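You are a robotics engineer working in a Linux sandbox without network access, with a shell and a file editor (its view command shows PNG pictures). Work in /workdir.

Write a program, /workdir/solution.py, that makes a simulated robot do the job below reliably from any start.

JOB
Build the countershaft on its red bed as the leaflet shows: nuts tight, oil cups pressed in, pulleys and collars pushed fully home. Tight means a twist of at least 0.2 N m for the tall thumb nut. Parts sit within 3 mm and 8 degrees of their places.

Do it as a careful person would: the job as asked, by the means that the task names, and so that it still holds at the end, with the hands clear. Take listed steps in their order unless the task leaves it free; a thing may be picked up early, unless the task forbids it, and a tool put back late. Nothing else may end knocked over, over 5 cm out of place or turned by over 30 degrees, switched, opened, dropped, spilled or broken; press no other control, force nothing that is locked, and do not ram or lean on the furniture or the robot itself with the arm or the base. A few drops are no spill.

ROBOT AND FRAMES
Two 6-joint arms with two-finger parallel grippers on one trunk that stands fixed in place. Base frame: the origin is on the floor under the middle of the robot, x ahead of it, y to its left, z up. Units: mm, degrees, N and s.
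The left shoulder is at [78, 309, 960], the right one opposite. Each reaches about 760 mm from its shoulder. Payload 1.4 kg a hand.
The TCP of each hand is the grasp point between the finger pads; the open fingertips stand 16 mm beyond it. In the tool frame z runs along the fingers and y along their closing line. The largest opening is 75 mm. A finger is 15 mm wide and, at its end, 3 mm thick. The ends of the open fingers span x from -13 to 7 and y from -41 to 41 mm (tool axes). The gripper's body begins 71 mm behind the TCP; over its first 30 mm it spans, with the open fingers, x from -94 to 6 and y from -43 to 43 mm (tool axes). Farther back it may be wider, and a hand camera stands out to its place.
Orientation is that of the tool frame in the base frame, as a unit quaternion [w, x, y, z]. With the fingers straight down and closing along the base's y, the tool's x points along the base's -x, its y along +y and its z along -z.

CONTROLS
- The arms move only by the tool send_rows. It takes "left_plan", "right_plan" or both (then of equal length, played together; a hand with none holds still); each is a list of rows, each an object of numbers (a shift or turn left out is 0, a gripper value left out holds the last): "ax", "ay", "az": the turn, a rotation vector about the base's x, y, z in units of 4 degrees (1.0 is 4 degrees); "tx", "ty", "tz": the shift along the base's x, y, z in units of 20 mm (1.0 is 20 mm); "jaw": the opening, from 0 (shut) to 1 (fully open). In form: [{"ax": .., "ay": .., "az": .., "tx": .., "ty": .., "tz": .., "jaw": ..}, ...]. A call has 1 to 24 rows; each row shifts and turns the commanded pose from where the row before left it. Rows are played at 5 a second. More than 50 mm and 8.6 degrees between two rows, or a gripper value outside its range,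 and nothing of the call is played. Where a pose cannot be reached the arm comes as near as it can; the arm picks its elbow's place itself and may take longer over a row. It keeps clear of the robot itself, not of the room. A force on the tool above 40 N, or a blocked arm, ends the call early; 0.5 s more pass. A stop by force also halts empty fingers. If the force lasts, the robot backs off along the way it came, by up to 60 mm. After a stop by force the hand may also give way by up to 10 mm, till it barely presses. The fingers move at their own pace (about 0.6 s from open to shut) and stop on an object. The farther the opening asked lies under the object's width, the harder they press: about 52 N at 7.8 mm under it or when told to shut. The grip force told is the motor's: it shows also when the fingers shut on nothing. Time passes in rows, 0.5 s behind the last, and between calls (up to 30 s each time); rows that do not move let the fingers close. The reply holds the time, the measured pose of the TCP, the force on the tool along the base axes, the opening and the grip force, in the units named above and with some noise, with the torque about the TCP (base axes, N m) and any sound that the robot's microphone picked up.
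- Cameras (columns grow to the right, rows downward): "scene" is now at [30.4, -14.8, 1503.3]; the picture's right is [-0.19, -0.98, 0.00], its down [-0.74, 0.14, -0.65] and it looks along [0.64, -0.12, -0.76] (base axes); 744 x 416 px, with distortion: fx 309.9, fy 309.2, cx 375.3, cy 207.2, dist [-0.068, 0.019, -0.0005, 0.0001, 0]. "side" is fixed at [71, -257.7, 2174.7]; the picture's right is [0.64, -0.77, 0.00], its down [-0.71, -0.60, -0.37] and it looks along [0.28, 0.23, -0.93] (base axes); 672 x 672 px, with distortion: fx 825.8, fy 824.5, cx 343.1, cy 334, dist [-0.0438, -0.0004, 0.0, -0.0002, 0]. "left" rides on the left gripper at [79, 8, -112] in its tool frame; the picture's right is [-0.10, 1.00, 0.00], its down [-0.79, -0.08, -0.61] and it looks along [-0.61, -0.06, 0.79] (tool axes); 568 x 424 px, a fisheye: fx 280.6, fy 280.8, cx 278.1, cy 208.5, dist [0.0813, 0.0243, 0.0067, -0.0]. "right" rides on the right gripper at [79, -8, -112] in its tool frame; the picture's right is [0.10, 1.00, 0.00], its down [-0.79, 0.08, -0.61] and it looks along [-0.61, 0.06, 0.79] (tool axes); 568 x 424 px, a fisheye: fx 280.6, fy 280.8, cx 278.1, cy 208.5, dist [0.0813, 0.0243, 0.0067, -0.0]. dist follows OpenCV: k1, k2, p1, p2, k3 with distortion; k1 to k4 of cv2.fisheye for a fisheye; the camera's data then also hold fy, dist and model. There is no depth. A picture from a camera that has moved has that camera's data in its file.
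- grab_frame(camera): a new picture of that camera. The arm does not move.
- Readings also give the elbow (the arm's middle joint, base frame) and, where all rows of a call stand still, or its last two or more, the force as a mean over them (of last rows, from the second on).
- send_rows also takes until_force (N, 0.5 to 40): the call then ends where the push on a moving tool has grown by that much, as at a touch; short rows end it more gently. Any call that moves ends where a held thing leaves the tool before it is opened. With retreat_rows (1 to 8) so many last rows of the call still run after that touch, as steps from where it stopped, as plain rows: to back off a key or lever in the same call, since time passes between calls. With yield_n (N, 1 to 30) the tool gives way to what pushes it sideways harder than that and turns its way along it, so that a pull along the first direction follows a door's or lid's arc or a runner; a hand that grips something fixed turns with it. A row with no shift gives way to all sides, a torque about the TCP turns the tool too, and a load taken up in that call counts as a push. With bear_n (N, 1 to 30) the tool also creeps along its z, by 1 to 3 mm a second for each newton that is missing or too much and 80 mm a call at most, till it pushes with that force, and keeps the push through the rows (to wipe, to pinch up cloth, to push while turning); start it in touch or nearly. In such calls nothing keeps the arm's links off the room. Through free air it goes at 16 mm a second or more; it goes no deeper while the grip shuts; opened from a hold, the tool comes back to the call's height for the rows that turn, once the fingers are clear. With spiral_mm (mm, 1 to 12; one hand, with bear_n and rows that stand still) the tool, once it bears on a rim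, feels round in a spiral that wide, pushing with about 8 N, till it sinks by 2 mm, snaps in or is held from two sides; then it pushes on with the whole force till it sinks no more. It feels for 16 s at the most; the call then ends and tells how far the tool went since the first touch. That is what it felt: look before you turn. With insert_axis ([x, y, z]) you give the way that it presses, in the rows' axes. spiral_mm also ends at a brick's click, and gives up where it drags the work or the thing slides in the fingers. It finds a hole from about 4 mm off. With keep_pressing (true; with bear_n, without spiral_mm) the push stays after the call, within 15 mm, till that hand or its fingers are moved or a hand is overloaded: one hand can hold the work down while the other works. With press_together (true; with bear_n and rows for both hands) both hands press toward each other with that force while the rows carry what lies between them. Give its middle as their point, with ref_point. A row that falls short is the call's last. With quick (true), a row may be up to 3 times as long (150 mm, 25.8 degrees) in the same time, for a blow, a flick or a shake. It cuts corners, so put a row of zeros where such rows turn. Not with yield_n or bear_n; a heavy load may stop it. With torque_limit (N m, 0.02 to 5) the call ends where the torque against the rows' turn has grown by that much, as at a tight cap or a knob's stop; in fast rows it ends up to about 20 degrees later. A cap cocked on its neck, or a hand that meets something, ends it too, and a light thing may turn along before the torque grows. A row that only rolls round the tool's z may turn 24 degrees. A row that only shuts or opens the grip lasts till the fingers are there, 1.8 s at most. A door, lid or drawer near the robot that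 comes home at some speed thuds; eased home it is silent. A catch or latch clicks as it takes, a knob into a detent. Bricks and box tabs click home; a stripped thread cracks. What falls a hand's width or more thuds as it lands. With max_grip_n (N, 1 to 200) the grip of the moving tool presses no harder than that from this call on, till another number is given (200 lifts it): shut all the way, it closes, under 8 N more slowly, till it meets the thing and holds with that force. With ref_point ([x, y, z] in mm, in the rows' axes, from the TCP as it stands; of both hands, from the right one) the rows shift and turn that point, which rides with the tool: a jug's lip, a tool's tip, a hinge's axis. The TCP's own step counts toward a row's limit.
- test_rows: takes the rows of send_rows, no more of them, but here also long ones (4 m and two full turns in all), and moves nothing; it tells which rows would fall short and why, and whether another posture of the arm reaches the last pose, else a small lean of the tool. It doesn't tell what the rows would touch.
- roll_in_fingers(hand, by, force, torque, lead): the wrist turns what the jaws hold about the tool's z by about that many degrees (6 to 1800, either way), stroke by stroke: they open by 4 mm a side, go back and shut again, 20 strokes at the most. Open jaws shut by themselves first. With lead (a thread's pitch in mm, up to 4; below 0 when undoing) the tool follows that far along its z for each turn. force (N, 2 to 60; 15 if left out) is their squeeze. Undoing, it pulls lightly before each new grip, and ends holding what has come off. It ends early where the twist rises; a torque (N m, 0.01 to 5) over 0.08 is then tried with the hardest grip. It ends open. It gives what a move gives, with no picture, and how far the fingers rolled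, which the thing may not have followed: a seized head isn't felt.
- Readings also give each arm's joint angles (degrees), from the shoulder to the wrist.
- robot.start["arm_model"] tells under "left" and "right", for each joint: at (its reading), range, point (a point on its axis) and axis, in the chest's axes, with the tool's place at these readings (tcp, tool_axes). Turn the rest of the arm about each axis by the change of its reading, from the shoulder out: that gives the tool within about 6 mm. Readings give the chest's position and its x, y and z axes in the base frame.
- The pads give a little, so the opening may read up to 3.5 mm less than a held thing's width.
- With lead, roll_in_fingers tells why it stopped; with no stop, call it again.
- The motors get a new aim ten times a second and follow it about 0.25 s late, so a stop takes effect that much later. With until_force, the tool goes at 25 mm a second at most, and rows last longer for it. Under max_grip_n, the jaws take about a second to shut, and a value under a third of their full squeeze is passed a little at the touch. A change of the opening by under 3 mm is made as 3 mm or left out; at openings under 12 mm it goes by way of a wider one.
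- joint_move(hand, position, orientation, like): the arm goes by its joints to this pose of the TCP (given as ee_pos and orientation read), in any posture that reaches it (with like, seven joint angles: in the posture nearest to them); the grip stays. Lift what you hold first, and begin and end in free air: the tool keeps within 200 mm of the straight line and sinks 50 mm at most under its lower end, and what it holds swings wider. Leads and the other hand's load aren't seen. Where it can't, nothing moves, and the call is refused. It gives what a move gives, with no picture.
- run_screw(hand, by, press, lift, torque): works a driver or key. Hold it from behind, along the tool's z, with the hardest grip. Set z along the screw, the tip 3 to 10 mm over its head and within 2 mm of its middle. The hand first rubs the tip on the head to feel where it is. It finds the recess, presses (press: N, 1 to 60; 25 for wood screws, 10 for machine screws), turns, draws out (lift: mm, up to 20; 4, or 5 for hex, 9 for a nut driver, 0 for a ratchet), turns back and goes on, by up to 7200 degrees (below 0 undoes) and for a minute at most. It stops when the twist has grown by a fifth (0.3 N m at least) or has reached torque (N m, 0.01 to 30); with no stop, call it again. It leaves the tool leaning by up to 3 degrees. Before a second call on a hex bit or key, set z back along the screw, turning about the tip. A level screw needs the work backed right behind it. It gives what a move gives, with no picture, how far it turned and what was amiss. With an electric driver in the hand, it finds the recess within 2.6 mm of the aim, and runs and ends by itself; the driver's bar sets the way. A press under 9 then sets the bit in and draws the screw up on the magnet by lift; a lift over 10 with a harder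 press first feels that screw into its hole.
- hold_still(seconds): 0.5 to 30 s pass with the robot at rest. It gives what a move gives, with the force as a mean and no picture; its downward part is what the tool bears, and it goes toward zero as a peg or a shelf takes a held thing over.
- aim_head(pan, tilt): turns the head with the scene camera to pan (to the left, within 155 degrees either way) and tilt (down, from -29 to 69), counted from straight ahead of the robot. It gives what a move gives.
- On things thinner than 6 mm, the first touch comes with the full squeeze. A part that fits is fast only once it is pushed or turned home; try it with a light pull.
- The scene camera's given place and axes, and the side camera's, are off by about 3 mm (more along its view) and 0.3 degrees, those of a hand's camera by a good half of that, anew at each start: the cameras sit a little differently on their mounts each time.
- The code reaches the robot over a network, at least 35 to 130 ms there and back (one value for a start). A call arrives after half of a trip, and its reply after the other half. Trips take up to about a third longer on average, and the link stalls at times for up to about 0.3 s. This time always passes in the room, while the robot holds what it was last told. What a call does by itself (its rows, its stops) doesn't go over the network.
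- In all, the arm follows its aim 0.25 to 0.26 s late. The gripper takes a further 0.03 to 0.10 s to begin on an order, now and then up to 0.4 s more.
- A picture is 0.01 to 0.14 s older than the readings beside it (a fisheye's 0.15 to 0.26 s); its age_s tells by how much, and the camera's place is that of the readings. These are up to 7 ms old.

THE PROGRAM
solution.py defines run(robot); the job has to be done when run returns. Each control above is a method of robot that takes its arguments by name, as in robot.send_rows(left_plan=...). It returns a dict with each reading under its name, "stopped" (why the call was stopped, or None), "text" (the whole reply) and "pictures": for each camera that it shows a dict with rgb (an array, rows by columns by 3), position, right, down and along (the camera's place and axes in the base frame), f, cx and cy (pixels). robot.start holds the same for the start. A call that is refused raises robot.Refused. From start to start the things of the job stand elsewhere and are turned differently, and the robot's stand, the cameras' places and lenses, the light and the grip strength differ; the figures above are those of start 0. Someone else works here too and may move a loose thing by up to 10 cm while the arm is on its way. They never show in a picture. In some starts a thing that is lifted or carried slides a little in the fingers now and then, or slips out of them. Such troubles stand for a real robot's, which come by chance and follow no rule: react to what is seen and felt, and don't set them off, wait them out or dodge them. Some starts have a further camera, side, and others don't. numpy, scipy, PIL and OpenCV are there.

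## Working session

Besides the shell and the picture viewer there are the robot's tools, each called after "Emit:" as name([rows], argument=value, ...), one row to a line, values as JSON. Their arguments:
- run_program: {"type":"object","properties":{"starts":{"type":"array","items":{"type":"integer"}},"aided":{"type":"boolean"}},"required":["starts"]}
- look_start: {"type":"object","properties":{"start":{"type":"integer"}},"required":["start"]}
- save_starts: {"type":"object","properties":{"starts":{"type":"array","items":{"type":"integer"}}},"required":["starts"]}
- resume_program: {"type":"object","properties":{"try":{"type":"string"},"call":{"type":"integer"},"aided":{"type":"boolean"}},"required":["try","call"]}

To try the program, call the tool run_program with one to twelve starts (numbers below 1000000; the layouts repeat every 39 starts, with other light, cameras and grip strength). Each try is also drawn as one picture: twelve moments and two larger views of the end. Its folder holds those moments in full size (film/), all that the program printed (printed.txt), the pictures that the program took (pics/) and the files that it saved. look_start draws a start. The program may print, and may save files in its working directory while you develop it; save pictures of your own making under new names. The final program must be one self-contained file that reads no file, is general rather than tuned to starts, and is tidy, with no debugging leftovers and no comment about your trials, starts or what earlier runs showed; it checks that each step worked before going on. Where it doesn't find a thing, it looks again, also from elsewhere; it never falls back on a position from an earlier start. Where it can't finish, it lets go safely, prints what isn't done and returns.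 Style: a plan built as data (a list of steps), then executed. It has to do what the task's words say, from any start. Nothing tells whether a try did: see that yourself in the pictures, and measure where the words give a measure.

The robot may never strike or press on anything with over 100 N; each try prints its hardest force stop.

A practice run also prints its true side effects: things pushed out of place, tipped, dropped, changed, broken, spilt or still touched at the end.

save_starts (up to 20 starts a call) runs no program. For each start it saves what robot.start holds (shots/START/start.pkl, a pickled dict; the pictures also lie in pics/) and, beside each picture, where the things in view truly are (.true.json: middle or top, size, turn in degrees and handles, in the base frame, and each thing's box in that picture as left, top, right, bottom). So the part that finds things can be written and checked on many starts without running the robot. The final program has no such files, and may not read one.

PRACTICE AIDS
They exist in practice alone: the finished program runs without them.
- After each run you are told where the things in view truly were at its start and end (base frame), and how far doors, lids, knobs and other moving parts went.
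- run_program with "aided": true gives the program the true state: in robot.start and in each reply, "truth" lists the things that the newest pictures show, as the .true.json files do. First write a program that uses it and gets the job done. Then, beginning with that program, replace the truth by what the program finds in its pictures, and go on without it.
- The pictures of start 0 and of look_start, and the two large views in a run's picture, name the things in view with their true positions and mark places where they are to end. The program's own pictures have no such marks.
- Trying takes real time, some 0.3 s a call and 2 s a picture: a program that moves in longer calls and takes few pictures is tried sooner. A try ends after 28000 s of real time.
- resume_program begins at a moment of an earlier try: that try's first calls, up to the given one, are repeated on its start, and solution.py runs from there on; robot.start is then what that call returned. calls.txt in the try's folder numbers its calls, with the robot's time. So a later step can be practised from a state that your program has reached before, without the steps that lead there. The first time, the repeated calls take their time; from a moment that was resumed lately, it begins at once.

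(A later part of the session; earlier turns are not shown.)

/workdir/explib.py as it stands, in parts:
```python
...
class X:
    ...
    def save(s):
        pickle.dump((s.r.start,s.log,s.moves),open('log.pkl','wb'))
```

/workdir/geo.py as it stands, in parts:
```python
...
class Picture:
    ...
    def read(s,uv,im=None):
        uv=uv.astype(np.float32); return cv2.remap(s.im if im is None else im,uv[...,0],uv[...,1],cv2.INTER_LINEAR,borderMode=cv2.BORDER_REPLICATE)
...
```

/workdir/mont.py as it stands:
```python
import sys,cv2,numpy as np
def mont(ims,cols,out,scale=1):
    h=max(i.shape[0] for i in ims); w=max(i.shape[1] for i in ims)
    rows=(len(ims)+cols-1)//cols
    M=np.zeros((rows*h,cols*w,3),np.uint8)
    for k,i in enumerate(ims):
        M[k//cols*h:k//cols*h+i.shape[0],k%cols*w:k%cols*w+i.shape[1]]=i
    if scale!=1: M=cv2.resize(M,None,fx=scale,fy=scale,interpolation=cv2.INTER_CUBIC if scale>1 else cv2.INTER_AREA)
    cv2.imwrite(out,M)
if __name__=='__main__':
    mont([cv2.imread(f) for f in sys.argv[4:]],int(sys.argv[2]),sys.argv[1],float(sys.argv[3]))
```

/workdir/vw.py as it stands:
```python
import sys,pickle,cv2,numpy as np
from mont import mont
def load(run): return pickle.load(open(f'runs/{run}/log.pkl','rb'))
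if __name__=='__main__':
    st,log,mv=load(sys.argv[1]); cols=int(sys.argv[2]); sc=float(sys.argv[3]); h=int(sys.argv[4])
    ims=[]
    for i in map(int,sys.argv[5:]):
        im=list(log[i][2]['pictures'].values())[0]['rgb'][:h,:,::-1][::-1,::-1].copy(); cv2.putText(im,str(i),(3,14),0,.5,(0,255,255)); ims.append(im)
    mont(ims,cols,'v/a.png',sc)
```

View /workdir/v/a.png

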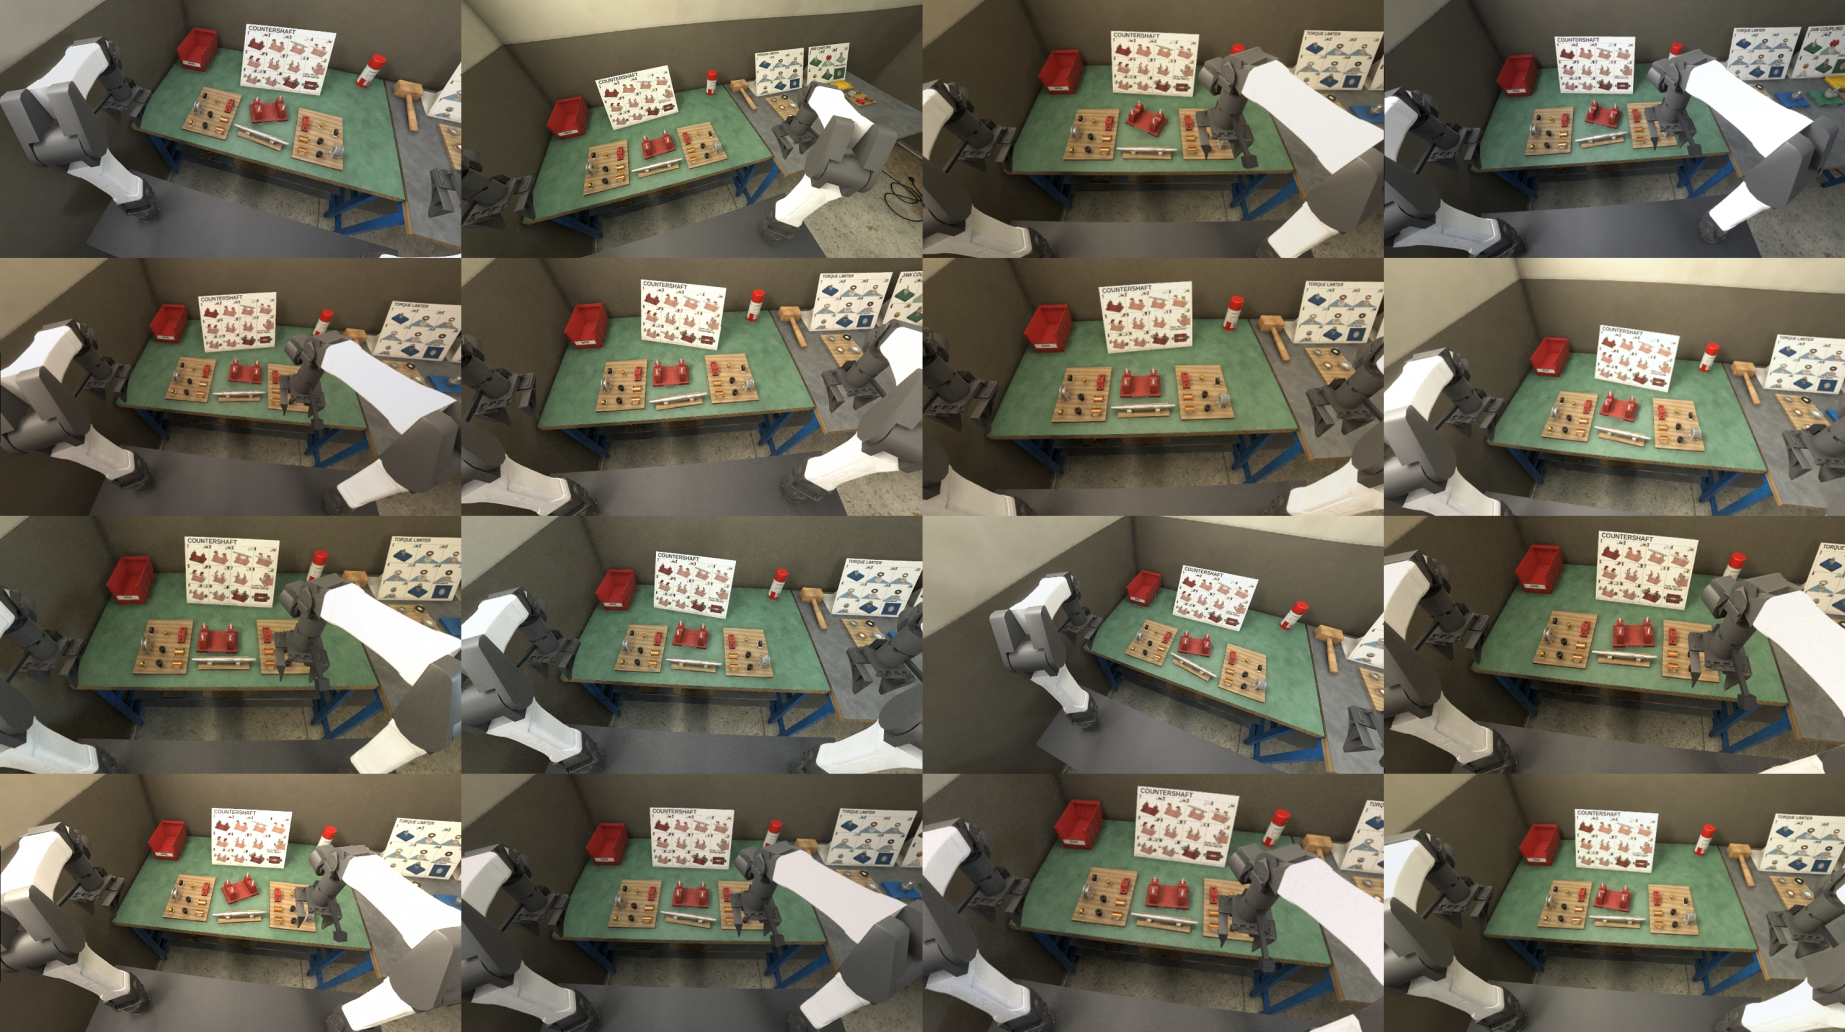

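```bash
mkdir -p /workdir/src && cd /workdir && cat > src/a_math.py <<'E'
"""Builds the countershaft on its bed.

Lengths are in mm, angles in degrees, forces in N. A pose is a 4 x 4 matrix. In the frame of the
bed and of every part, y runs along the shaft and z points up.
"""
import cv2
import numpy as np
from scipy.spatial.transform import Rotation

HANDS = ('left', 'right')


class Trouble(Exception):
    """A step did not come out as it should."""


# ---------------------------------------------------------------- poses

def pose(place=(0, 0, 0), axes=None):
    T = np.eye(4)
    T[:3, 3] = place
    if axes is not None:
        T[:3, :3] = axes
    return T


def shift(x=0., y=0., z=0.):
    return pose((x, y, z))


def turn(x=0., y=0., z=0.):
    return pose(axes=cv2.Rodrigues(np.radians([x, y, z]).astype(float))[0])


def twist(six):
    return shift(*six[:3]) @ turn(*six[3:])


def untwist(T):
    return np.r_[T[:3, 3], Rotation.from_matrix(T[:3, :3]).as_rotvec(degrees=True)]


def inv(T):
    return pose(-T[:3, :3].T @ T[:3, 3], T[:3, :3].T)


def apply(T, points):
    return np.asarray(points, float) @ T[:3, :3].T + T[:3, 3]


def gap(A, B):
    """The shift and turn from pose A to pose B, along the base's axes."""
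    return np.r_[B[:3, 3] - A[:3, 3], untwist(B @ inv(A))[3:]]


def moved(T, six):
    return pose(T[:3, 3] + six[:3], turn(*six[3:])[:3, :3] @ T[:3, :3])


def heading(T):
    return np.degrees(np.arctan2(-T[0, 1], T[1, 1]))


def aim(tilt, yaw=0., roll=0.):
    """Tool axes: the fingers lean by tilt from straight down toward the direction yaw."""
    return turn(z=yaw) @ turn(y=180 - tilt) @ turn(z=roll)


def norm(v):
    return np.linalg.norm(v, axis=-1)


def unit(v):
    return v / (norm(v)[..., None] + 1e-12)


class Chain:
    """The joints of one arm."""
    JOINTS = [0, 1, 3, 4, 5, 6]

    def __init__(self, start, hand):
        model = start['arm_model'][hand]
        chest = pose(start['chest position'], np.transpose(start['chest axes']))
        self.rest, self.limits, axes, points = (
            np.array(model[key], float)[self.JOINTS] for key in ('at', 'range', 'axis', 'point'))
        self.axes = unit(axes @ chest[:3, :3].T)
        self.points = apply(chest, points)
        self.tool = chest @ pose(model['tcp'], Rotation.from_matrix(np.transpose(model['tool_axes'])).as_matrix())

    def forward(self, q):
        """The tool's pose, and its shift and turn for a degree of each joint."""
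        T, axes, points = np.eye(4), np.empty((6, 3)), np.empty((6, 3))
        for k in range(6):
            axes[k], points[k] = T[:3, :3] @ self.axes[k], apply(T, self.points[k])
            R = cv2.Rodrigues(self.axes[k] * np.radians(q[k] - self.rest[k]))[0]
            T = T @ pose(self.points[k] - R @ self.points[k], R)
        T = T @ self.tool
        return T, np.vstack([np.radians(np.cross(axes, T[:3, 3] - points)).T, axes.T])

    def at(self, q):
        return self.forward(q)[0]

    def solve(self, goal, q):
        """Joint angles for a pose, from q on, or None."""
        q = np.array(q, float)
        for _ in range(40):
            T, J = self.forward(q)
            miss = gap(T, goal)
            if np.abs(miss).max() < .005:
                return q
            step = np.linalg.solve(J.T @ J + .002 * np.eye(6), J.T @ miss)
            q += step * min(1, 20 / np.abs(step).max())
            q[2] = max(q[2], 2)
        return None

    def room(self, q):
        """How far the nearest joint is from its end."""
        return -99. if q is None else np.minimum(q - self.limits[:, 0], self.limits[:, 1] - q).min()
E
cat > t.py <<'E'
exec(open('src/a_math.py').read())
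import pickle,json
np.set_printoptions(precision=1,suppress=True,linewidth=200)
beds=[]
for s in range(39):
    st=pickle.load(open(f'shots/{s}/start.pkl','rb')); th=json.load(open(f'shots/{s}/pics/000_side.true.json'))['things']+json.load(open(f'shots/{s}/pics/000_scene.true.json'))['things']
    b=[t for t in th if 'bed' in t['name']][0]; B=shift(b['centre'][0],b['centre'][1],740)@turn(z=b['yaw']+90); beds.append(untwist(B)[[0,1,5]])
    out=[]
    for h,sg in(('left',1),('right',-1)):
        ch=Chain(st,h); q0=np.array([30,50,70,15,90,0.])
        for z in(66,115):
          for tilt in range(0,91,3):
            q=ch.solve(B@shift(0,55*sg,z)@aim(tilt),q0)
            if q is not None and ch.room(q)>5 and q[2]>30: break
          out.append(f'{tilt:3d}')
        out.append(str(q))
    print(s,beds[-1],st['chest position'],' '.join(out))
np.save('beds.npy',beds)
E
python3 t.py
```

```text
0 [587.   4.  -2.] [0.0, -0.0, 960.0]  27  30 [ 26.3  62.   41.2  49.1 101.9  21.4]  27  30 [ 27.6  63.6  38.   51.8 104.3  26.2]
1 [637.  26.  21.] [0.0, 0.1, 960.0]  36  39 [ 26.7  67.   33.6  50.9 117.8  40.6]  45  45 [25.3 68.8 34.8 31.5 93.   3. ]
2 [620.  20.   6.] [0.1, 0.1, 960.0]  33  33 [ 24.7  67.6  31.2  52.1 106.2  26.5]  36  39 [ 27.5  66.5  35.9  40.6 103.3  17. ]
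3 [610.  10.   5.] [0.0, 0.1, 960.1]  30  33 [ 26.   64.9  36.4  49.6 106.3  26.8]  33  36 [ 26.9  64.9  37.8  43.3 102.6  18. ]
4 [601.   6.   9.] [0.1, -0.0, 960.0]  30  33 [ 27.3  62.   41.8  48.6 108.8  31.7]  33  33 [26.1 66.6 33.4 48.1 99.2 14.5]
5 [632.  40. -29.] [-0.1, -0.0, 959.9]  39  42 [18.1 63.8 42.9 31.8 82.8 -8.1]  57  60 [ 38.7  70.8  34.9  40.9 143.2  50.6]
6 [634.  42.   5.] [-0.1, 0.1, 959.9]  33  36 [ 22.3  63.4  40.4  43.3 105.7  22.7]  42  45 [ 29.6  67.9  36.1  33.7 107.1  17.9]
7 [629.  14. -20.] [-0.1, -0.2, 959.9]  39  39 [21.9 67.3 34.7 39.  91.2  1.5]  42  45 [ 31.9  66.2  37.5  44.6 123.8  42. ]
8 [620.  14.  -1.] [-0.1, 0.1, 959.8]  33  36 [ 24.7  63.3  40.7  42.3 103.7  19.6]  36  39 [ 28.   64.7  39.1  40.9 107.8  23.3]
9 [624.   5.  -1.] [0.1, -0.2, 960.0]  36  36 [ 25.4  67.4  32.8  46.3 104.1  20.1]  36  39 [ 27.1  64.2  40.1  40.1 107.2  22.5]
10 [631.  16.   0.] [0.1, 0.1, 960.0]  36  36 [ 24.2  68.5  30.7  47.3 104.   20. ]  39  42 [ 27.9  64.9  40.3  36.3 108.3  21.5]
11 [598.  58.   0.] [-0.0, -0.0, 960.0]  24  27 [20.4 61.1 42.  51.3 99.1 18.4]  36  39 [ 33.   67.3  33.8  44.6 110.   26.7]
12 [637.  33.  -4.] [0.1, -0.1, 960.0]  36  36 [ 21.8  68.1  31.7  45.6 100.4  14.6]  42  45 [ 30.3  67.9  35.6  36.9 113.5  25.7]
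13 [596.  41.  -1.] [-0.0, 0.1, 960.0]  24  27 [22.1 63.7 37.2 53.7 99.4 19. ]  33  36 [ 31.3  66.8  33.7  48.  108.3  27. ]
14 [588.   6.  -3.] [-0.0, -0.1, 960.1]  27  30 [ 25.9  62.1  41.   48.9 101.2  20.1]  27  30 [ 27.9  64.5  36.2  52.9 104.8  27.3]
15 [625.  55. -11.] [0.1, -0.3, 959.8]  30  33 [19.  65.9 35.  46.4 94.4  6.8]  45  48 [ 34.7  67.6  36.9  37.7 122.1  34.4]
16 [621.  56.  16.] [-0.0, 0.1, 960.0]  27  30 [ 22.   65.3  34.4  55.9 108.   34.1]  42  45 [29.5 66.9 38.4 30.5 99.5  9.7]
17 [586.  58.  -2.] [0.0, -0.1, 960.0]  21  24 [20.4 61.9 39.8 55.3 97.4 16.9]  36  36 [ 33.5  67.9  31.3  50.1 109.9  29.9]
18 [640.  45. -32.] [0.0, -0.0, 959.9]  42  42 [ 17.1  69.2  32.2  37.5  80.1 -11.2]  66  69 [ 40.7  74.1  33.7  34.4 153.   49. ]
19 [634.  50.  -7.] [-0.0, 0.1, 960.0]  33  36 [19.9 63.8 40.2 40.7 97.5 10.5]  45  48 [ 32.9  67.8  37.   34.8 118.5  29.2]
20 [628.  -1.   9.] [-0.0, -0.0, 959.9]  36  39 [ 27.7  65.9  36.5  44.7 112.1  30.1]  36  39 [24.8 65.7 37.6 38.7 99.8 12.3]
21 [620.  52.  11.] [0.2, 0.0, 960.2]  27  30 [ 21.8  65.5  34.1  54.5 105.8  29.2]  42  45 [ 30.1  64.7  42.6  29.3 103.4  13.8]
22 [634.  41. -19.] [0.4, -0.1, 959.9]  36  39 [19.3 64.  41.2 35.8 90.2  0.2]  48  51 [ 35.   68.6  35.8  39.7 129.   40.9]
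23 [609.   7.   7.] [-0.1, 0.1, 959.8]  30  33 [ 26.6  65.3  35.4  50.9 107.6  29.1]  33  36 [ 26.4  64.1  39.4  42.1 101.2  15.9]
24 [608.  14. -13.] [0.1, 0.0, 959.9]  33  33 [23.4 66.4 33.9 47.1 95.7  8.8]  33  36 [ 30.   66.5  33.8  51.8 113.6  37. ]
25 [630.  35.  29.] [-0.1, 0.1, 959.9]  36  39 [ 27.5  66.   35.   54.9 121.7  49.6]  45  48 [25.1 66.3 41.5 24.3 87.1 -2.6]
26 [606.  48.   8.] [-0.0, 0.2, 959.9]  24  27 [ 22.   65.6  33.2  57.4 103.1  27.2]  39  39 [ 30.4  67.9  33.2  42.1 103.9  17.7]
27 [600.  21.  -3.] [0.1, 0.0, 960.1]  27  30 [ 24.   64.2  37.   50.5 100.3  18.4]  33  36 [ 29.6  63.   41.2  44.4 108.4  27.3]
28 [614.  16.  10.] [-0.1, -0.2, 960.0]  30  33 [ 25.9  65.6  34.9  51.8 108.6  31.3]  36  39 [ 26.8  63.6  41.8  36.9 100.5  13.2]
29 [591.  31.   2.] [0.1, -0.1, 960.0]  24  27 [ 23.6  62.7  39.   53.7 101.3  23.1]  33  33 [ 29.8  67.6  31.2  51.4 104.7  23.8]
30 [594.  62.   7.] [0.0, 0.1, 960.1]  21  24 [ 20.5  62.6  38.4  57.4 100.8  25.4]  36  39 [ 32.4  66.3  36.2  41.3 105.7  20.2]
31 [599.  59.  -8.] [0.0, 0.0, 960.0]  24  27 [19.5 63.8 36.9 52.7 95.2 10.3]  39  42 [ 34.8  65.1  38.9  42.5 117.1  34.5]
32 [617.   5. -14.] [0.0, 0.1, 960.0]  36  36 [23.9 67.  33.9 43.5 95.8  8.1]  36  39 [ 29.5  63.5  40.7  45.3 115.7  36.4]
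33 [626.  14. -19.] [0.1, 0.0, 960.0]  36  39 [22.2 65.3 38.7 37.1 92.   2.5]  39  42 [ 31.3  68.5  31.7  49.9 121.   41.8]
34 [588.   4.  -5.] [0.0, -0.2, 959.9]  27  30 [ 25.9  62.9  39.5  49.2 100.3  18.3]  27  30 [ 27.9  63.9  37.2  53.  105.8  29.3]
35 [633.  19.   5.] [0.1, 0.1, 960.0]  36  36 [ 24.6  68.5  30.4  48.8 106.9  24.7]  39  42 [ 27.3  66.6  37.2  36.4 104.7  16.9]
36 [616.  11. -15.] [-0.1, -0.0, 960.0]  33  36 [23.3 65.4 37.1 41.8 94.9  6.7]  36  39 [ 30.2  65.2  37.4  47.7 116.5  38.1]
37 [639.  15.  16.] [0.1, 0.1, 960.0]  39  42 [ 27.5  64.1  40.8  41.9 117.4  35.2]  42  45 [25.  65.4 41.5 28.5 96.3  6.4]
38 [615.   1.  -6.] [-0.0, 0.0, 960.1]  33  36 [ 25.5  64.6  38.4  42.5 101.3  16. ]  33  36 [ 27.4  64.7  37.8  46.3 108.9  28.1]
```

```bash
cd /workdir && python3 - <<'E'
from vw import *
st,log,mv=load('006_start0'); ims=[]
for i,l in enumerate(log):
    if l[0]=='jaw':
        print(i,l[1],l[3][l[1]+'_gripper_width']); ims.append(list(l[2]['pictures'].values())[0]['rgb'][130:330,110:450,::-1])
for s in (1,2,3):
    st=pickle.load(open(f'shots/{s}/start.pkl','rb')); ims.append(st['pictures']['left']['rgb'][130:330,110:450,::-1])
ims=[(255*(i/255.)**.6).astype(np.uint8) for i in ims]
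mont(ims[:3]+ims[-3:],3,'v/a.png',1.9)
E
```

```text
37 left 0.0
38 left 15.0
39 left 30.0
40 left 45.0
41 left 60.0
42 left 75.0
63 right 0.0
64 right 15.0
65 right 30.0
66 right 45.0
67 right 60.0
68 right 75.0
```

View /workdir/v/a.png

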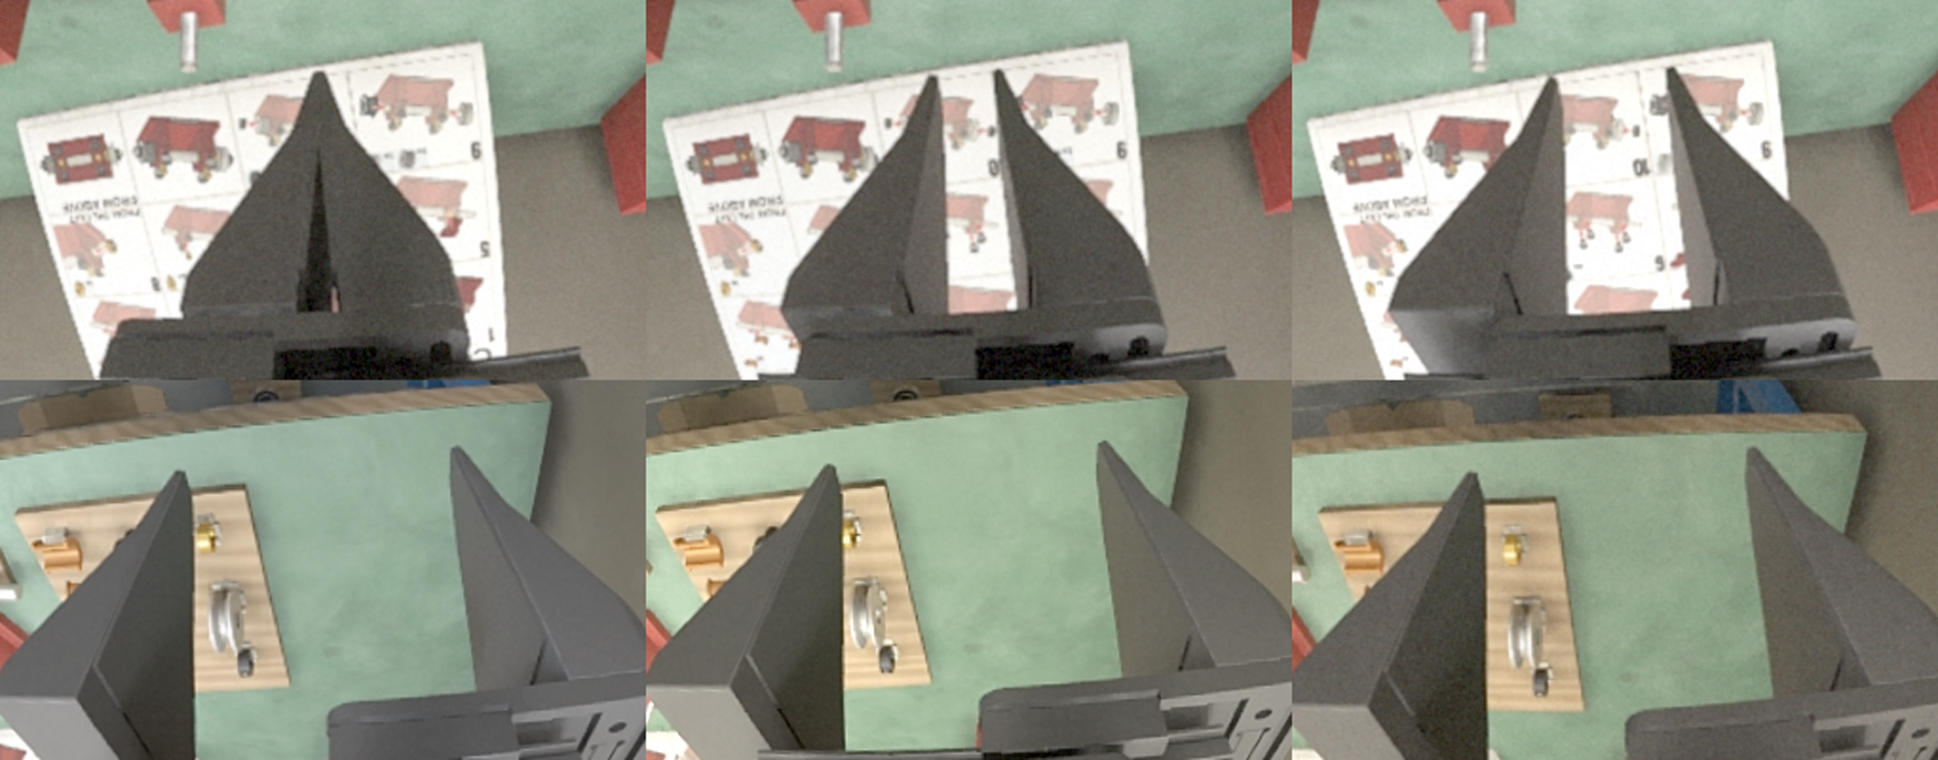

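```bash
cd /workdir && cat > t.py <<'E'
exec(open('src/a_math.py').read())
import pickle
np.set_printoptions(precision=2,suppress=True,linewidth=200)
for run in ('008_start0','009_start0'):
  st,log,mv=pickle.load(open(f'runs/{run}/log.pkl','rb'))
  ch=Chain(st,'left'); prev=None
  print(run,len(mv))
  for h,p,R,rd in mv[:48]:
    qr=np.array(rd['left_joint angles'])[Chain.JOINTS]; qc=ch.solve(pose(p,R),qr)
    T,J=ch.forward(qr); o=rd['left_orientation']; M=pose(rd['left_ee_pos'],Rotation.from_quat(o[1:]+o[:1]).as_matrix())
    W=np.diag([1/.1]*3+[1/.05]*3)@J; q=qr+np.linalg.solve(W.T@W+np.eye(6)/.04**2,W.T@(gap(T,M)*([1/.1]*3+[1/.05]*3)))
    if prev is not None: print(rd['clock'],'dcmd',qc-prev[0],'dq',q-prev[1],'lag',qc-q)
    prev=qc,q
E
python3 t.py; tail -22 runs/008_start0/solution.py
```

```text
        x.go(h,*fk(q),test=False,quiet=True,still=still); rec.append((q.copy(),x.moves[-1][3]))
    amp=np.array([.8,1.8,-1.5,1.2,1,1])
    for u in list(np.linspace(0,1,11))+[1,1]+list(np.linspace(1,-1,21))+[-1,-1]+list(np.linspace(-1,0.8,46)): gq(q0+amp*u)
    rng=np.random.default_rng(1)
    for k in range(3):
        gq(q0+rng.normal(size=6)*.7)
        rows=[]; p0,R0=x.cmd[h]; band=np.array([.45,1.3,-1,.7,.6,.6])
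        for j,a in enumerate(list(np.linspace(1.6,.7,10))+[0]):
            p,R=fk(q0+band*a*(-1)**j); d=p-p0; w=Rot.from_matrix(R@R0.T).as_rotvec(degrees=True); p0,R0=p,R
            rows.append(dict(tx=d[0]/20,ty=d[1]/20,tz=d[2]/20,ax=w[0]/4,ay=w[1]/4,az=w[2]/4))
        r=robot.send_rows(left_plan=rows); x.cmd[h]=(p0,R0); print('dither',np.array(r['left_ee_pos'])-p0,r['left_joint angles'],r['clock'])
    def show(n,r): print(n,r['left_ee_pos'],r['left_orientation'],r['left_force'],r['left_torque'],r['stopped'],r['clock'],[l for l in r['text'].split('\n') if not l.startswith(('left_','right_','chest','head','clock','left joints'))])
    x.go(h,[640,130,850],ori(35,-20),jaw=0); x.go(h,[640,130,775],ori(35,-20))
    show('touch',robot.send_rows(left_plan=[dict(tz=-.1)]*20,until_force=5))
    show('zero',robot.send_rows(left_plan=[{}]*2))
    for k in range(5): show('down',robot.send_rows(left_plan=[dict(tz=-.2),{},{}]))
    for k in range(4): show('up',robot.send_rows(left_plan=[dict(tz=.5),{},{}]))
    show('bear',robot.send_rows(left_plan=[{}]*10,bear_n=8,insert_axis=[0,0,-1]))
    show('zero',robot.send_rows(left_plan=[{}]*2))
    for k in range(3): show('up',robot.send_rows(left_plan=[dict(tz=.5),{},{}]))
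    x.snap('side'); x.snap('scene')
    pickle.dump((rec,x.log),open('log.pkl','wb'))Traceback (most recent call last):
  File "/workdir/t.py", line 5, in <module>
    st,log,mv=pickle.load(open(f'runs/{run}/log.pkl','rb'))
    ^^^^^^^^^
ValueError: not enough values to unpack (expected 3, got 2)
```

```bash
cd /workdir && cat > t.py <<'E'
exec(open('src/a_math.py').read())
import pickle
np.set_printoptions(precision=2,suppress=True,linewidth=200,floatmode='fixed',sign=' ')
st=pickle.load(open('shots/0/start.pkl','rb'))
rec,log=pickle.load(open(f'runs/008_start0/log.pkl','rb'))
ch=Chain(st,'left'); prev=None
for qc,rd in rec[:70]:
    qr=np.array(rd['left_joint angles'])[Chain.JOINTS]
    T,J=ch.forward(qr); o=rd['left_orientation']; M=pose(rd['left_ee_pos'],Rotation.from_quat(o[1:]+o[:1]).as_matrix())
    W=np.diag([1/.1]*3+[1/.05]*3)@J; q=qr+np.linalg.solve(W.T@W+np.eye(6)/.04**2,W.T@(gap(T,M)*([1/.1]*3+[1/.05]*3)))
    if prev is not None: print(rd['clock'],'%5.2f'%(qc-prev[0])[4],'dq',q-prev[1],'lag',qc-q)
    prev=qc,q
E
python3 t.py; cut -c1-330 runs/008_start0/printed.txt | tail -22
```

```text
6.0  0.10 dq [ 0.08  0.12 -0.05 -0.15  0.00 -0.02] lag [ 0.34  0.43  0.07 -0.76  0.50 -0.27]
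6.7  0.10 dq [-0.00  0.04  0.03 -0.08 -0.00 -0.00] lag [ 0.43  0.57 -0.11 -0.55  0.60 -0.17]
7.5  0.10 dq [ 0.12  0.12 -0.01 -0.08  0.20  0.02] lag [ 0.39  0.63 -0.25 -0.35  0.50 -0.09]
8.3  0.10 dq [ 0.12  0.08 -0.03 -0.02  0.12  0.02] lag [ 0.35  0.74 -0.37 -0.21  0.48 -0.01]
9.1  0.10 dq [-0.02  0.33 -0.17 -0.07 -0.01  0.00] lag [ 0.45  0.59 -0.35 -0.02  0.59  0.09]
9.9  0.10 dq [ 0.12  0.10 -0.09  0.08  0.08 -0.01] lag [ 0.41  0.67 -0.41  0.02  0.61  0.20]
10.7  0.10 dq [ 0.14  0.03 -0.02  0.01  0.13  0.03] lag [ 0.35  0.82 -0.54  0.13  0.59  0.27]
11.4  0.10 dq [ 0.08  0.24 -0.14  0.07  0.40  0.09] lag [ 0.35  0.75 -0.55  0.19  0.29  0.28]
12.2  0.10 dq [ 0.08  0.00  0.03  0.02  0.01 -0.02] lag [ 0.34  0.93 -0.73  0.29  0.38  0.40]
12.9  0.10 dq [ 0.06  0.12  0.01 -0.01  0.08  0.08] lag [ 0.36  0.99 -0.89  0.42  0.40  0.42]
13.7  0.00 dq [ 0.00 -0.01 -0.00  0.00  0.00 -0.00] lag [ 0.36  1.00 -0.89  0.41  0.40  0.42]
14.5  0.00 dq [ 0.00  0.00  0.00  0.00  0.00  0.00] lag [ 0.36  1.00 -0.89  0.41  0.40  0.42]
15.3  0.00 dq [ 0.00  0.00  0.00  0.00  0.00  0.00] lag [ 0.36  1.00 -0.89  0.41  0.40  0.42]
16.0 -0.10 dq [ 0.01  0.01 -0.18  0.03  0.01 -0.06] lag [ 0.27  0.80 -0.56  0.27  0.29  0.38]
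16.8 -0.10 dq [-0.02  0.00 -0.01 -0.00 -0.02 -0.00] lag [ 0.21  0.62 -0.41  0.15  0.21  0.28]
17.6 -0.10 dq [-0.01  0.03 -0.34  0.19 -0.03  0.00] lag [ 0.14  0.41  0.08 -0.16  0.14  0.18]
18.4 -0.10 dq [-0.04 -0.08 -0.06 -0.08 -0.04  0.01] lag [ 0.10  0.31  0.28 -0.20  0.08  0.07]
19.2 -0.10 dq [-0.21 -0.02  0.06 -0.03 -0.04 -0.06] lag [ 0.23  0.16  0.37 -0.29  0.02  0.03]
19.9 -0.10 dq [ 0.11  0.08 -0.06  0.04  0.05  0.02] lag [ 0.04 -0.10  0.58 -0.44 -0.13 -0.09]
20.8 -0.10 dq [-0.10 -0.08  0.09 -0.30 -0.26 -0.10] lag [ 0.06 -0.20  0.64 -0.26  0.03 -0.09]
21.6 -0.10 dq [-0.02  0.07 -0.01  0.06  0.12  0.09] lag [-0.00 -0.45  0.80 -0.44 -0.19 -0.28]
22.3 -0.10 dq [-0.06 -0.07  0.05 -0.05 -0.09 -0.08] lag [-0.03 -0.56  0.90 -0.51 -0.20 -0.30]
23.1 -0.10 dq [-0.02  0.07 -0.00 -0.03 -0.12 -0.10] lag [-0.09 -0.82  1.06 -0.60 -0.18 -0.30]
23.9 -0.10 dq [ 0.00 -0.08  0.44 -0.43  0.02 -0.12] lag [-0.17 -0.92  0.77 -0.29 -0.30 -0.29]
24.6 -0.10 dq [-0.02  0.03  0.03  0.06 -0.01  0.01] lag [-0.23 -1.13  0.89 -0.47 -0.39 -0.39]
25.4 -0.10 dq [-0.07 -0.01  0.00  0.01 -0.09 -0.08] lag [-0.24 -1.30  1.04 -0.59 -0.40 -0.41]
26.1 -0.10 dq [-0.10 -0.36  1.10 -0.81 -0.36  0.01] lag [-0.22 -1.12  0.09  0.10 -0.15 -0.52]
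26.9 -0.10 dq [-0.10 -0.03 -0.02  0.07 -0.07 -0.12] lag [-0.20 -1.27  0.26 -0.09 -0.17 -0.50]
27.7 -0.10 dq [-0.10 -0.16  0.01  0.00 -0.07 -0.05] lag [-0.18 -1.29  0.40 -0.21 -0.20 -0.54]
28.4 -0.10 dq [-0.07 -0.00 -0.02 -0.01 -0.10 -0.06] lag [-0.18 -1.46  0.57 -0.33 -0.21 -0.58]
29.2 -0.10 dq [-0.02 -0.40  0.57 -0.64 -0.01 -0.41] lag [-0.25 -1.24  0.16  0.20 -0.29 -0.27]
29.9 -0.10 dq [-0.02 -0.02 -0.01  0.00 -0.01 -0.07] lag [-0.31 -1.40  0.32  0.08 -0.39 -0.30]
30.7 -0.10 dq [-0.03 -0.06  0.01 -0.03  0.02  0.02] lag [-0.36 -1.52  0.46 -0.01 -0.51 -0.42]
31.5  0.00 dq [ 0.00  0.00  0.00  0.00  0.00  0.00] lag [-0.36 -1.52  0.46 -0.01 -0.51 -0.42]
32.2  0.00 dq [ 0.00  0.00  0.00  0.00  0.00  0.00] lag [-0.36 -1.52  0.46 -0.01 -0.51 -0.42]
33.0  0.00 dq [ 0.00  0.00  0.00  0.00  0.00  0.00] lag [-0.36 -1.52  0.46 -0.01 -0.51 -0.42]
33.8  0.04 dq [ 0.00  0.00  0.00  0.00  0.00  0.00] lag [-0.33 -1.45  0.40  0.03 -0.47 -0.38]
34.5  0.04 dq [ 0.00  0.04 -0.02 -0.00  0.00  0.00] lag [-0.30 -1.42  0.37  0.08 -0.43 -0.34]
35.3  0.04 dq [-0.00 -0.03  0.02 -0.00 -0.00  0.00] lag [-0.26 -1.32  0.28  0.13 -0.39 -0.30]
36.0  0.04 dq [ 0.00  0.03 -0.02  0.00  0.00 -0.00] lag [-0.23 -1.27  0.25  0.18 -0.35 -0.26]
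36.8  0.04 dq [-0.00 -0.03  0.02 -0.00 -0.00  0.00] lag [-0.20 -1.17  0.16  0.23 -0.31 -0.22]
37.6  0.04 dq [ 0.00  0.03 -0.02  0.00  0.00 -0.00] lag [-0.17 -1.13  0.13  0.28 -0.27 -0.18]
38.3  0.04 dq [ 0.03  0.01  0.01  0.00  0.07  0.07] lag [-0.16 -1.06  0.06  0.32 -0.30 -0.21]
39.1  0.04 dq [-0.02 -0.01 -0.00  0.00 -0.07 -0.01] lag [-0.11 -0.98 -0.00  0.37 -0.19 -0.17]
39.9  0.04 dq [ 0.02  0.05 -0.04  0.09 -0.02  0.03] lag [-0.11 -0.96 -0.02  0.32 -0.13 -0.15]
40.6  0.04 dq [-0.00 -0.01 -0.01 -0.02  0.01 -0.00] lag [-0.07 -0.87 -0.08  0.39 -0.10 -0.11]
41.4  0.04 dq [ 0.00 -0.01 -0.00  0.00  0.00 -0.00] lag [-0.04 -0.79 -0.14  0.43 -0.06 -0.07]
42.1  0.04 dq [ 0.01  0.00  0.01  0.00  0.00  0.00] lag [-0.02 -0.73 -0.20  0.48 -0.02 -0.03]
42.9  0.04 dq [ 0.00 -0.01 -0.00  0.00  0.00 -0.00] lag [ 0.01 -0.64 -0.26  0.52  0.02  0.01]
43.7  0.04 dq [ 0.02 -0.00  0.00  0.01  0.01 -0.04] lag [ 0.02 -0.57 -0.33  0.57  0.05  0.09]
44.4  0.04 dq [ 0.00  0.00  0.00  0.00  0.00  0.00] lag [ 0.05 -0.50 -0.39  0.61  0.09  0.13]
45.2  0.04 dq [-0.00  0.01  0.00 -0.00 -0.00  0.00] lag [ 0.08 -0.43 -0.45  0.67  0.13  0.17]
46.0  0.04 dq [ 0.09 -0.02  0.01  0.01  0.07  0.03] lag [ 0.03 -0.35 -0.52  0.70  0.10  0.18]
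46.7  0.04 dq [-0.04  0.04 -0.19  0.66 -0.02 -0.02] lag [ 0.10 -0.31 -0.39  0.09  0.16  0.23]
47.5  0.04 dq [-0.01 -0.01 -0.00  0.02 -0.05  0.02] lag [ 0.15 -0.23 -0.44  0.11  0.25  0.26]
48.3  0.04 dq [ 0.03 -0.02  0.04 -0.05  0.07  0.01] lag [ 0.15 -0.14 -0.54  0.21  0.22  0.29]
49.0  0.04 dq [ 0.00  0.00  0.00  0.00  0.00  0.00] lag [ 0.18 -0.07 -0.60  0.26  0.26  0.33]
49.8  0.04 dq [-0.06  0.04  0.00 -0.01 -0.03 -0.03] lag [ 0.27 -0.03 -0.66  0.32  0.33  0.40]
50.5  0.04 dq [ 0.11 -0.02 -0.01 -0.02  0.05 -0.00] lag [ 0.19  0.06 -0.72  0.39  0.32  0.45]
51.3  0.04 dq [ 0.04  0.00 -0.01 -0.01  0.00  0.01] lag [ 0.18  0.13 -0.76  0.44  0.36  0.47]
52.1  0.04 dq [ 0.00 -0.01 -0.00  0.00  0.00 -0.00] lag [ 0.22  0.21 -0.82  0.48  0.40  0.51]
52.9  0.04 dq [ 0.06  0.03 -0.43  0.45  0.09  0.08] lag [ 0.18  0.25 -0.45  0.08  0.35  0.47]
53.7  0.04 dq [ 0.00 -0.02 -0.18  0.06  0.00 -0.00] lag [ 0.21  0.34 -0.33  0.07  0.39  0.52]
54.5  0.04 dq [ 0.00  0.00  0.00  0.00  0.00  0.00] lag [ 0.25  0.41 -0.39  0.12  0.43  0.56]
55.2  0.04 dq [ 0.01  0.00  0.01  0.00  0.00  0.00] lag [ 0.27  0.48 -0.46  0.17  0.47  0.59]
56.0  0.04 dq [ 0.00  0.00  0.00  0.00  0.00  0.00] lag [ 0.30  0.55 -0.52  0.21  0.51  0.63]
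56.8  0.04 dq [ 0.00  0.00  0.00  0.00  0.00  0.00] lag [ 0.33  0.63 -0.58  0.26  0.55  0.67]
57.5  0.04 dq [ 0.00  0.00  0.00  0.00  0.00  0.00] lag [ 0.36  0.70 -0.64  0.31  0.59  0.71]
58.3  0.04 dq [ 0.00  0.00  0.00  0.00  0.00  0.00] lag [ 0.39  0.77 -0.70  0.36  0.63  0.75]
left go [610.8  54.1 858.4] err [-1.1  2.7  2.4] [-0.4  0.6  0.3] F [-1.6, 1.6, 0.2] None t 4.5
dither [-1.20921365  2.04781766 -3.35818428] [24.8, 50.2, 0.0, 70.2, 15.2, 94.5, 5.7] 71.3
dither [-0.30921365  1.74781766 -0.45818428] [24.7, 50.0, 0.0, 69.9, 15.5, 94.3, 5.8] 74.8
dither [ 0.69078635  1.74781766 -0.45818428] [24.7, 50.1, 0.0, 69.8, 15.2, 94.3, 5.7] 78.3
left go [640 130 850] err [-0.2 -0.5  6.6] [-0.2 -0.4  0. ] F [-2.9, 1.1, 0.0] None t 79.7
left go [640 130 775] err [ 2.1 -0.7 10. ] [-0.2 -0.9 -0.1] F [-0.1, 0.5, 0.2] None t 81.0
touch [644.2, 128.1, 756.4] [0.305, 0.165, 0.936, -0.053] [-0.7, 0.4, 3.1] [0.03, 0.02, 0.03] stopped in row 20 (left hand): the force on the tool changed by as much as was asked; the commanded pose now lies on the row's line, as far along as the tool got 85.4 ["stopped in row 20 (left hand): the force on the tool changed by as 
zero [644.2, 128.1, 756.4] [0.305, 0.165, 0.936, -0.053] [-1.4, -0.6, 2.1] [-0.01, -0.02, 0.01] None 86.4 []
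down [644.1, 127.7, 756.2] [0.305, 0.165, 0.937, -0.052] [-1.6, -0.5, 2.7] [0.02, 0.05, 0.02] None 87.6 []
down [644.2, 128.1, 756.0] [0.304, 0.166, 0.937, -0.053] [-0.9, 0.4, 1.9] [-0.01, 0.01, 0.01] None 88.7 []
down [645.1, 127.2, 755.7] [0.307, 0.166, 0.936, -0.053] [-2.9, 0.1, 2.2] [0.02, 0.05, 0.01] None 89.9 []
down [645.3, 127.5, 755.5] [0.307, 0.165, 0.936, -0.053] [-3.2, 1.3, 3.9] [0.01, 0.03, -0.01] None 91.0 []
down [645.2, 127.4, 755.2] [0.307, 0.166, 0.936, -0.053] [-4.4, 1.8, 5.7] [-0.01, 0.03, -0.02] None 92.2 []
up [645.2, 127.2, 755.7] [0.308, 0.166, 0.935, -0.053] [-3.8, 0.7, 5.3] [0.05, 0.06, -0.03] None 93.4 []
up [645.4, 127.7, 756.2] [0.307, 0.165, 0.936, -0.053] [-1.0, -0.4, 1.9] [0.03, 0.05, 0.01] None 94.5 []
up [644.9, 127.8, 756.8] [0.307, 0.165, 0.936, -0.053] [1.4, -0.6, 0.8] [-0.02, -0.02, -0.01] None 95.7 []
up [637.8, 130.0, 758.3] [0.291, 0.166, 0.941, -0.051] [-0.9, -0.4, -1.3] [0.01, -0.03, 0.01] None 96.9 []
bear [647.4, 127.0, 755.5] [0.312, 0.165, 0.934, -0.054] [-2.0, 1.7, 4.0] [-0.02, 0.06, 0.01] None 99.4 []
zero [647.3, 126.7, 755.8] [0.312, 0.166, 0.934, -0.054] [-2.1, 0.9, 2.4] [-0.02, 0.02, 0.0] None 100.4 []
up [647.2, 126.5, 756.2] [0.312, 0.166, 0.934, -0.054] [0.0, -0.1, 3.3] [-0.01, 0.03, 0.0] None 101.5 []
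up [647.2, 126.4, 756.7] [0.312, 0.166, 0.934, -0.054] [0.8, -0.2, 0.4] [0.01, -0.03, 0.02] None 102.7 []
up [639.5, 128.9, 757.4] [0.295, 0.166, 0.939, -0.052] [0.7, -0.2, -0.7] [0.0, -0.02, -0.01] None 103.9 []
```

```bash
cd /workdir && cat > t.py <<'E'
exec(open('src/a_math.py').read())
import pickle
np.set_printoptions(precision=2,suppress=True,linewidth=200,floatmode='fixed',sign=' ')
st=pickle.load(open('shots/0/start.pkl','rb'))
rec,log=pickle.load(open(f'runs/008_start0/log.pkl','rb'))
ch=Chain(st,'left'); L=[];Tq=[]
for qc,rd in rec:
    qr=np.array(rd['left_joint angles'])[Chain.JOINTS]
    T,J=ch.forward(qr); J=J.copy(); J[:3]*=.001*180/np.pi
    L.append(qc-qr); Tq.append(J.T@np.r_[rd['left_force'],rd['left_torque']])
L=np.array(L);Tq=np.array(Tq)
for j in range(6):
    p=np.polyfit(np.radians(L[:,j]),Tq[:,j],1); print(j,p,np.std(Tq[:,j]-np.polyval(p,np.radians(L[:,j]))))
st,log,mv=pickle.load(open('runs/006_start0/log.pkl','rb')); prev={}
for h,p,R,rd in mv:
    ch=Chain(st,h); qr=np.array(rd[h+'_joint angles'])[Chain.JOINTS]; qc=ch.solve(pose(p,R),qr)
    if h in prev and np.abs(qc-prev[h]).max()>.1: print(h[0],'d',np.round(qc-prev[h]).astype(int),'\tlag',qc-qr)
    prev[h]=qc
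E
python3 t.py | head -50
```

```text
0 [-20.24   0.04] 0.31892944368967757
1 [-5.21  0.12] 0.34352925577454674
2 [-24.77   0.12] 0.3336241715204548
3 [ 12.02   0.10] 0.279973860200851
4 [ 3.96 -0.01] 0.09097300073208084
5 [-3.27  0.01] 0.03340879298901259
l d [  9  37 -16 -75   1  -3] 	lag [ 0.20  0.52 -0.45 -0.57  0.06 -0.71]
l d [ 6  0 -8  8  6  2] 	lag [ 0.08  0.44 -0.02  0.42  0.42  0.19]
l d [ -7  10   1 -11  -7  -2] 	lag [-0.26  0.84  0.57 -0.81 -0.48 -0.63]
l d [ 8  3 -9  6  8  2] 	lag [ 0.01  0.95 -0.80  0.65  0.41  0.24]
l d [ -8 -15   4  11  -8  -2] 	lag [-0.36 -1.35  0.32  0.62 -0.48 -0.63]
l d [  7   3 -12  10   7   2] 	lag [ 0.02  1.38 -1.49  1.57  0.45  0.17]
l d [  6 -10  18  19  10  14] 	lag [ 0.38 -1.45  1.17  0.43  0.65  0.35]
l d [  3  11 -18  18  -1   6] 	lag [ 0.09  0.86 -0.72  0.65 -0.30  0.42]
l d [  1  -3  13 -20   5  -2] 	lag [ 0.14 -1.34  0.66 -0.48  0.52 -0.67]
l d [  0   1   1 -10 -14 -14] 	lag [ 0.27 -0.44 -0.27 -0.33 -0.54 -0.53]
l d [ -5   1  -7  17 -22 -21] 	lag [-0.31  0.40 -1.10  1.06 -0.37 -0.58]
l d [  8  -4  12  -9  23 -46] 	lag [ 0.25 -1.43  0.75 -0.48  0.65 -0.56]
l d [-10  -2   4  -3  -7 133] 	lag [ 0.07 -1.23  0.89 -0.04 -1.16  0.43]
l d [  5   2 -13  12   3 -67] 	lag [ 0.16  0.57 -0.26  0.30  0.37 -0.61]
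l d [ 3 -2  1 19  9 22] 	lag [ 0.02 -0.98 -0.35  0.76  0.30  0.10]
l d [-3  4  0  5 -5 -1] 	lag [-0.42  1.06 -0.48  0.80 -0.44 -0.43]
l d [ 6  2 -3 -2  4  5] 	lag [-0.13  0.77 -0.76 -0.09  0.45 -0.04]
l d [-10  -3   5   6  -7  -8] 	lag [-0.26 -1.30 -0.07  0.79 -0.39 -0.46]
l d [-3 -7 14 -7 -1 57] 	lag [-0.41 -1.11  0.35  0.16 -0.32  0.37]
l d [-10  10 -17  17  -4 -69] 	lag [-0.48  0.68 -0.57  0.47 -0.16 -0.70]
l d [-1  4 -8 -6  2 -1] 	lag [-0.33  0.90 -0.93 -0.05  0.23 -0.75]
l d [ -1   2   1 -23   3  -2] 	lag [-0.44  0.96 -0.51 -0.08  0.44 -0.55]
l d [-7 -2  4 -2 -4 -6] 	lag [-0.01 -0.88  0.73 -0.74 -0.43 -0.39]
l d [ 0 -2 -1 23 -1  0] 	lag [-0.19 -1.37 -0.47  0.24 -0.29 -0.05]
l d [ 0 -4  8  6  0  0] 	lag [ 0.07 -0.94  0.13  0.71 -0.38  0.28]
l d [-8  0 -1  0 -1 -8] 	lag [-0.20 -0.45 -1.17  1.04 -0.52 -0.45]
l d [ 0 -2 -4  6  0  0] 	lag [-0.20 -0.66 -1.86  1.64 -0.52 -0.35]
l d [  0   1   1 -22  -2   1] 	lag [-0.09  0.12 -0.41  0.59 -0.59  0.16]
l d [  0   6  -5 -16  -1   1] 	lag [ 0.06  0.74 -1.09  0.37 -0.31  0.12]
l d [ 0  2  3 -5  0  0] 	lag [ 0.06  0.95 -0.37  0.44 -0.31  0.02]
l d [  5 -11  17  -7   3 -76] 	lag [ 0.11 -1.13  0.07  0.05  0.24 -0.64]
l d [ 0 -9  8 16  0  0] 	lag [-0.05 -1.36  0.43  0.82  0.13 -0.58]
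l d [-11   2  -3   2  -5 150] 	lag [-0.58 -1.25  0.62 -0.30 -0.46  0.34]
l d [ 1 -5  9 11  3  0] 	lag [-0.17 -0.58 -0.32  0.89  0.31 -0.07]
l d [20 -1  1 -1  3 20] 	lag [-0.02  0.18 -0.72  0.44  0.36  0.28]
l d [ -1   9 -14   0   0  -1] 	lag [-0.49  1.04 -1.02  0.29  0.32 -0.42]
l d [  0   5   0 -24   2  -1] 	lag [-0.48  0.89 -0.96 -0.13  0.18 -0.51]
l d [ -5   4 -12   8  -3 -84] 	lag [-0.42  0.83 -0.94  0.63 -0.18 -0.51]
l d [20 -9 -2 12 11 17] 	lag [-0.10 -1.42 -0.55  0.71  0.43  0.20]
l d [  4   0   4 -14   5   0] 	lag [ 0.12 -0.99  0.43 -0.53  0.36  0.10]
l d [ 0  0 -1  1  0  0] 	lag [ 0.12 -0.57 -0.64  0.33  0.42  0.45]
l d [-1  1  0  0 -1 -1] 	lag [-0.16  0.05 -0.86  0.20  0.10 -0.13]
l d [ 1 -3  6 -3  1  1] 	lag [ 0.28 -1.54  0.63 -0.44  0.37  0.12]
l d [-1  2 -6  3  0  0] 	lag [-0.34  0.68 -1.12  1.14  0.16  0.05]
```

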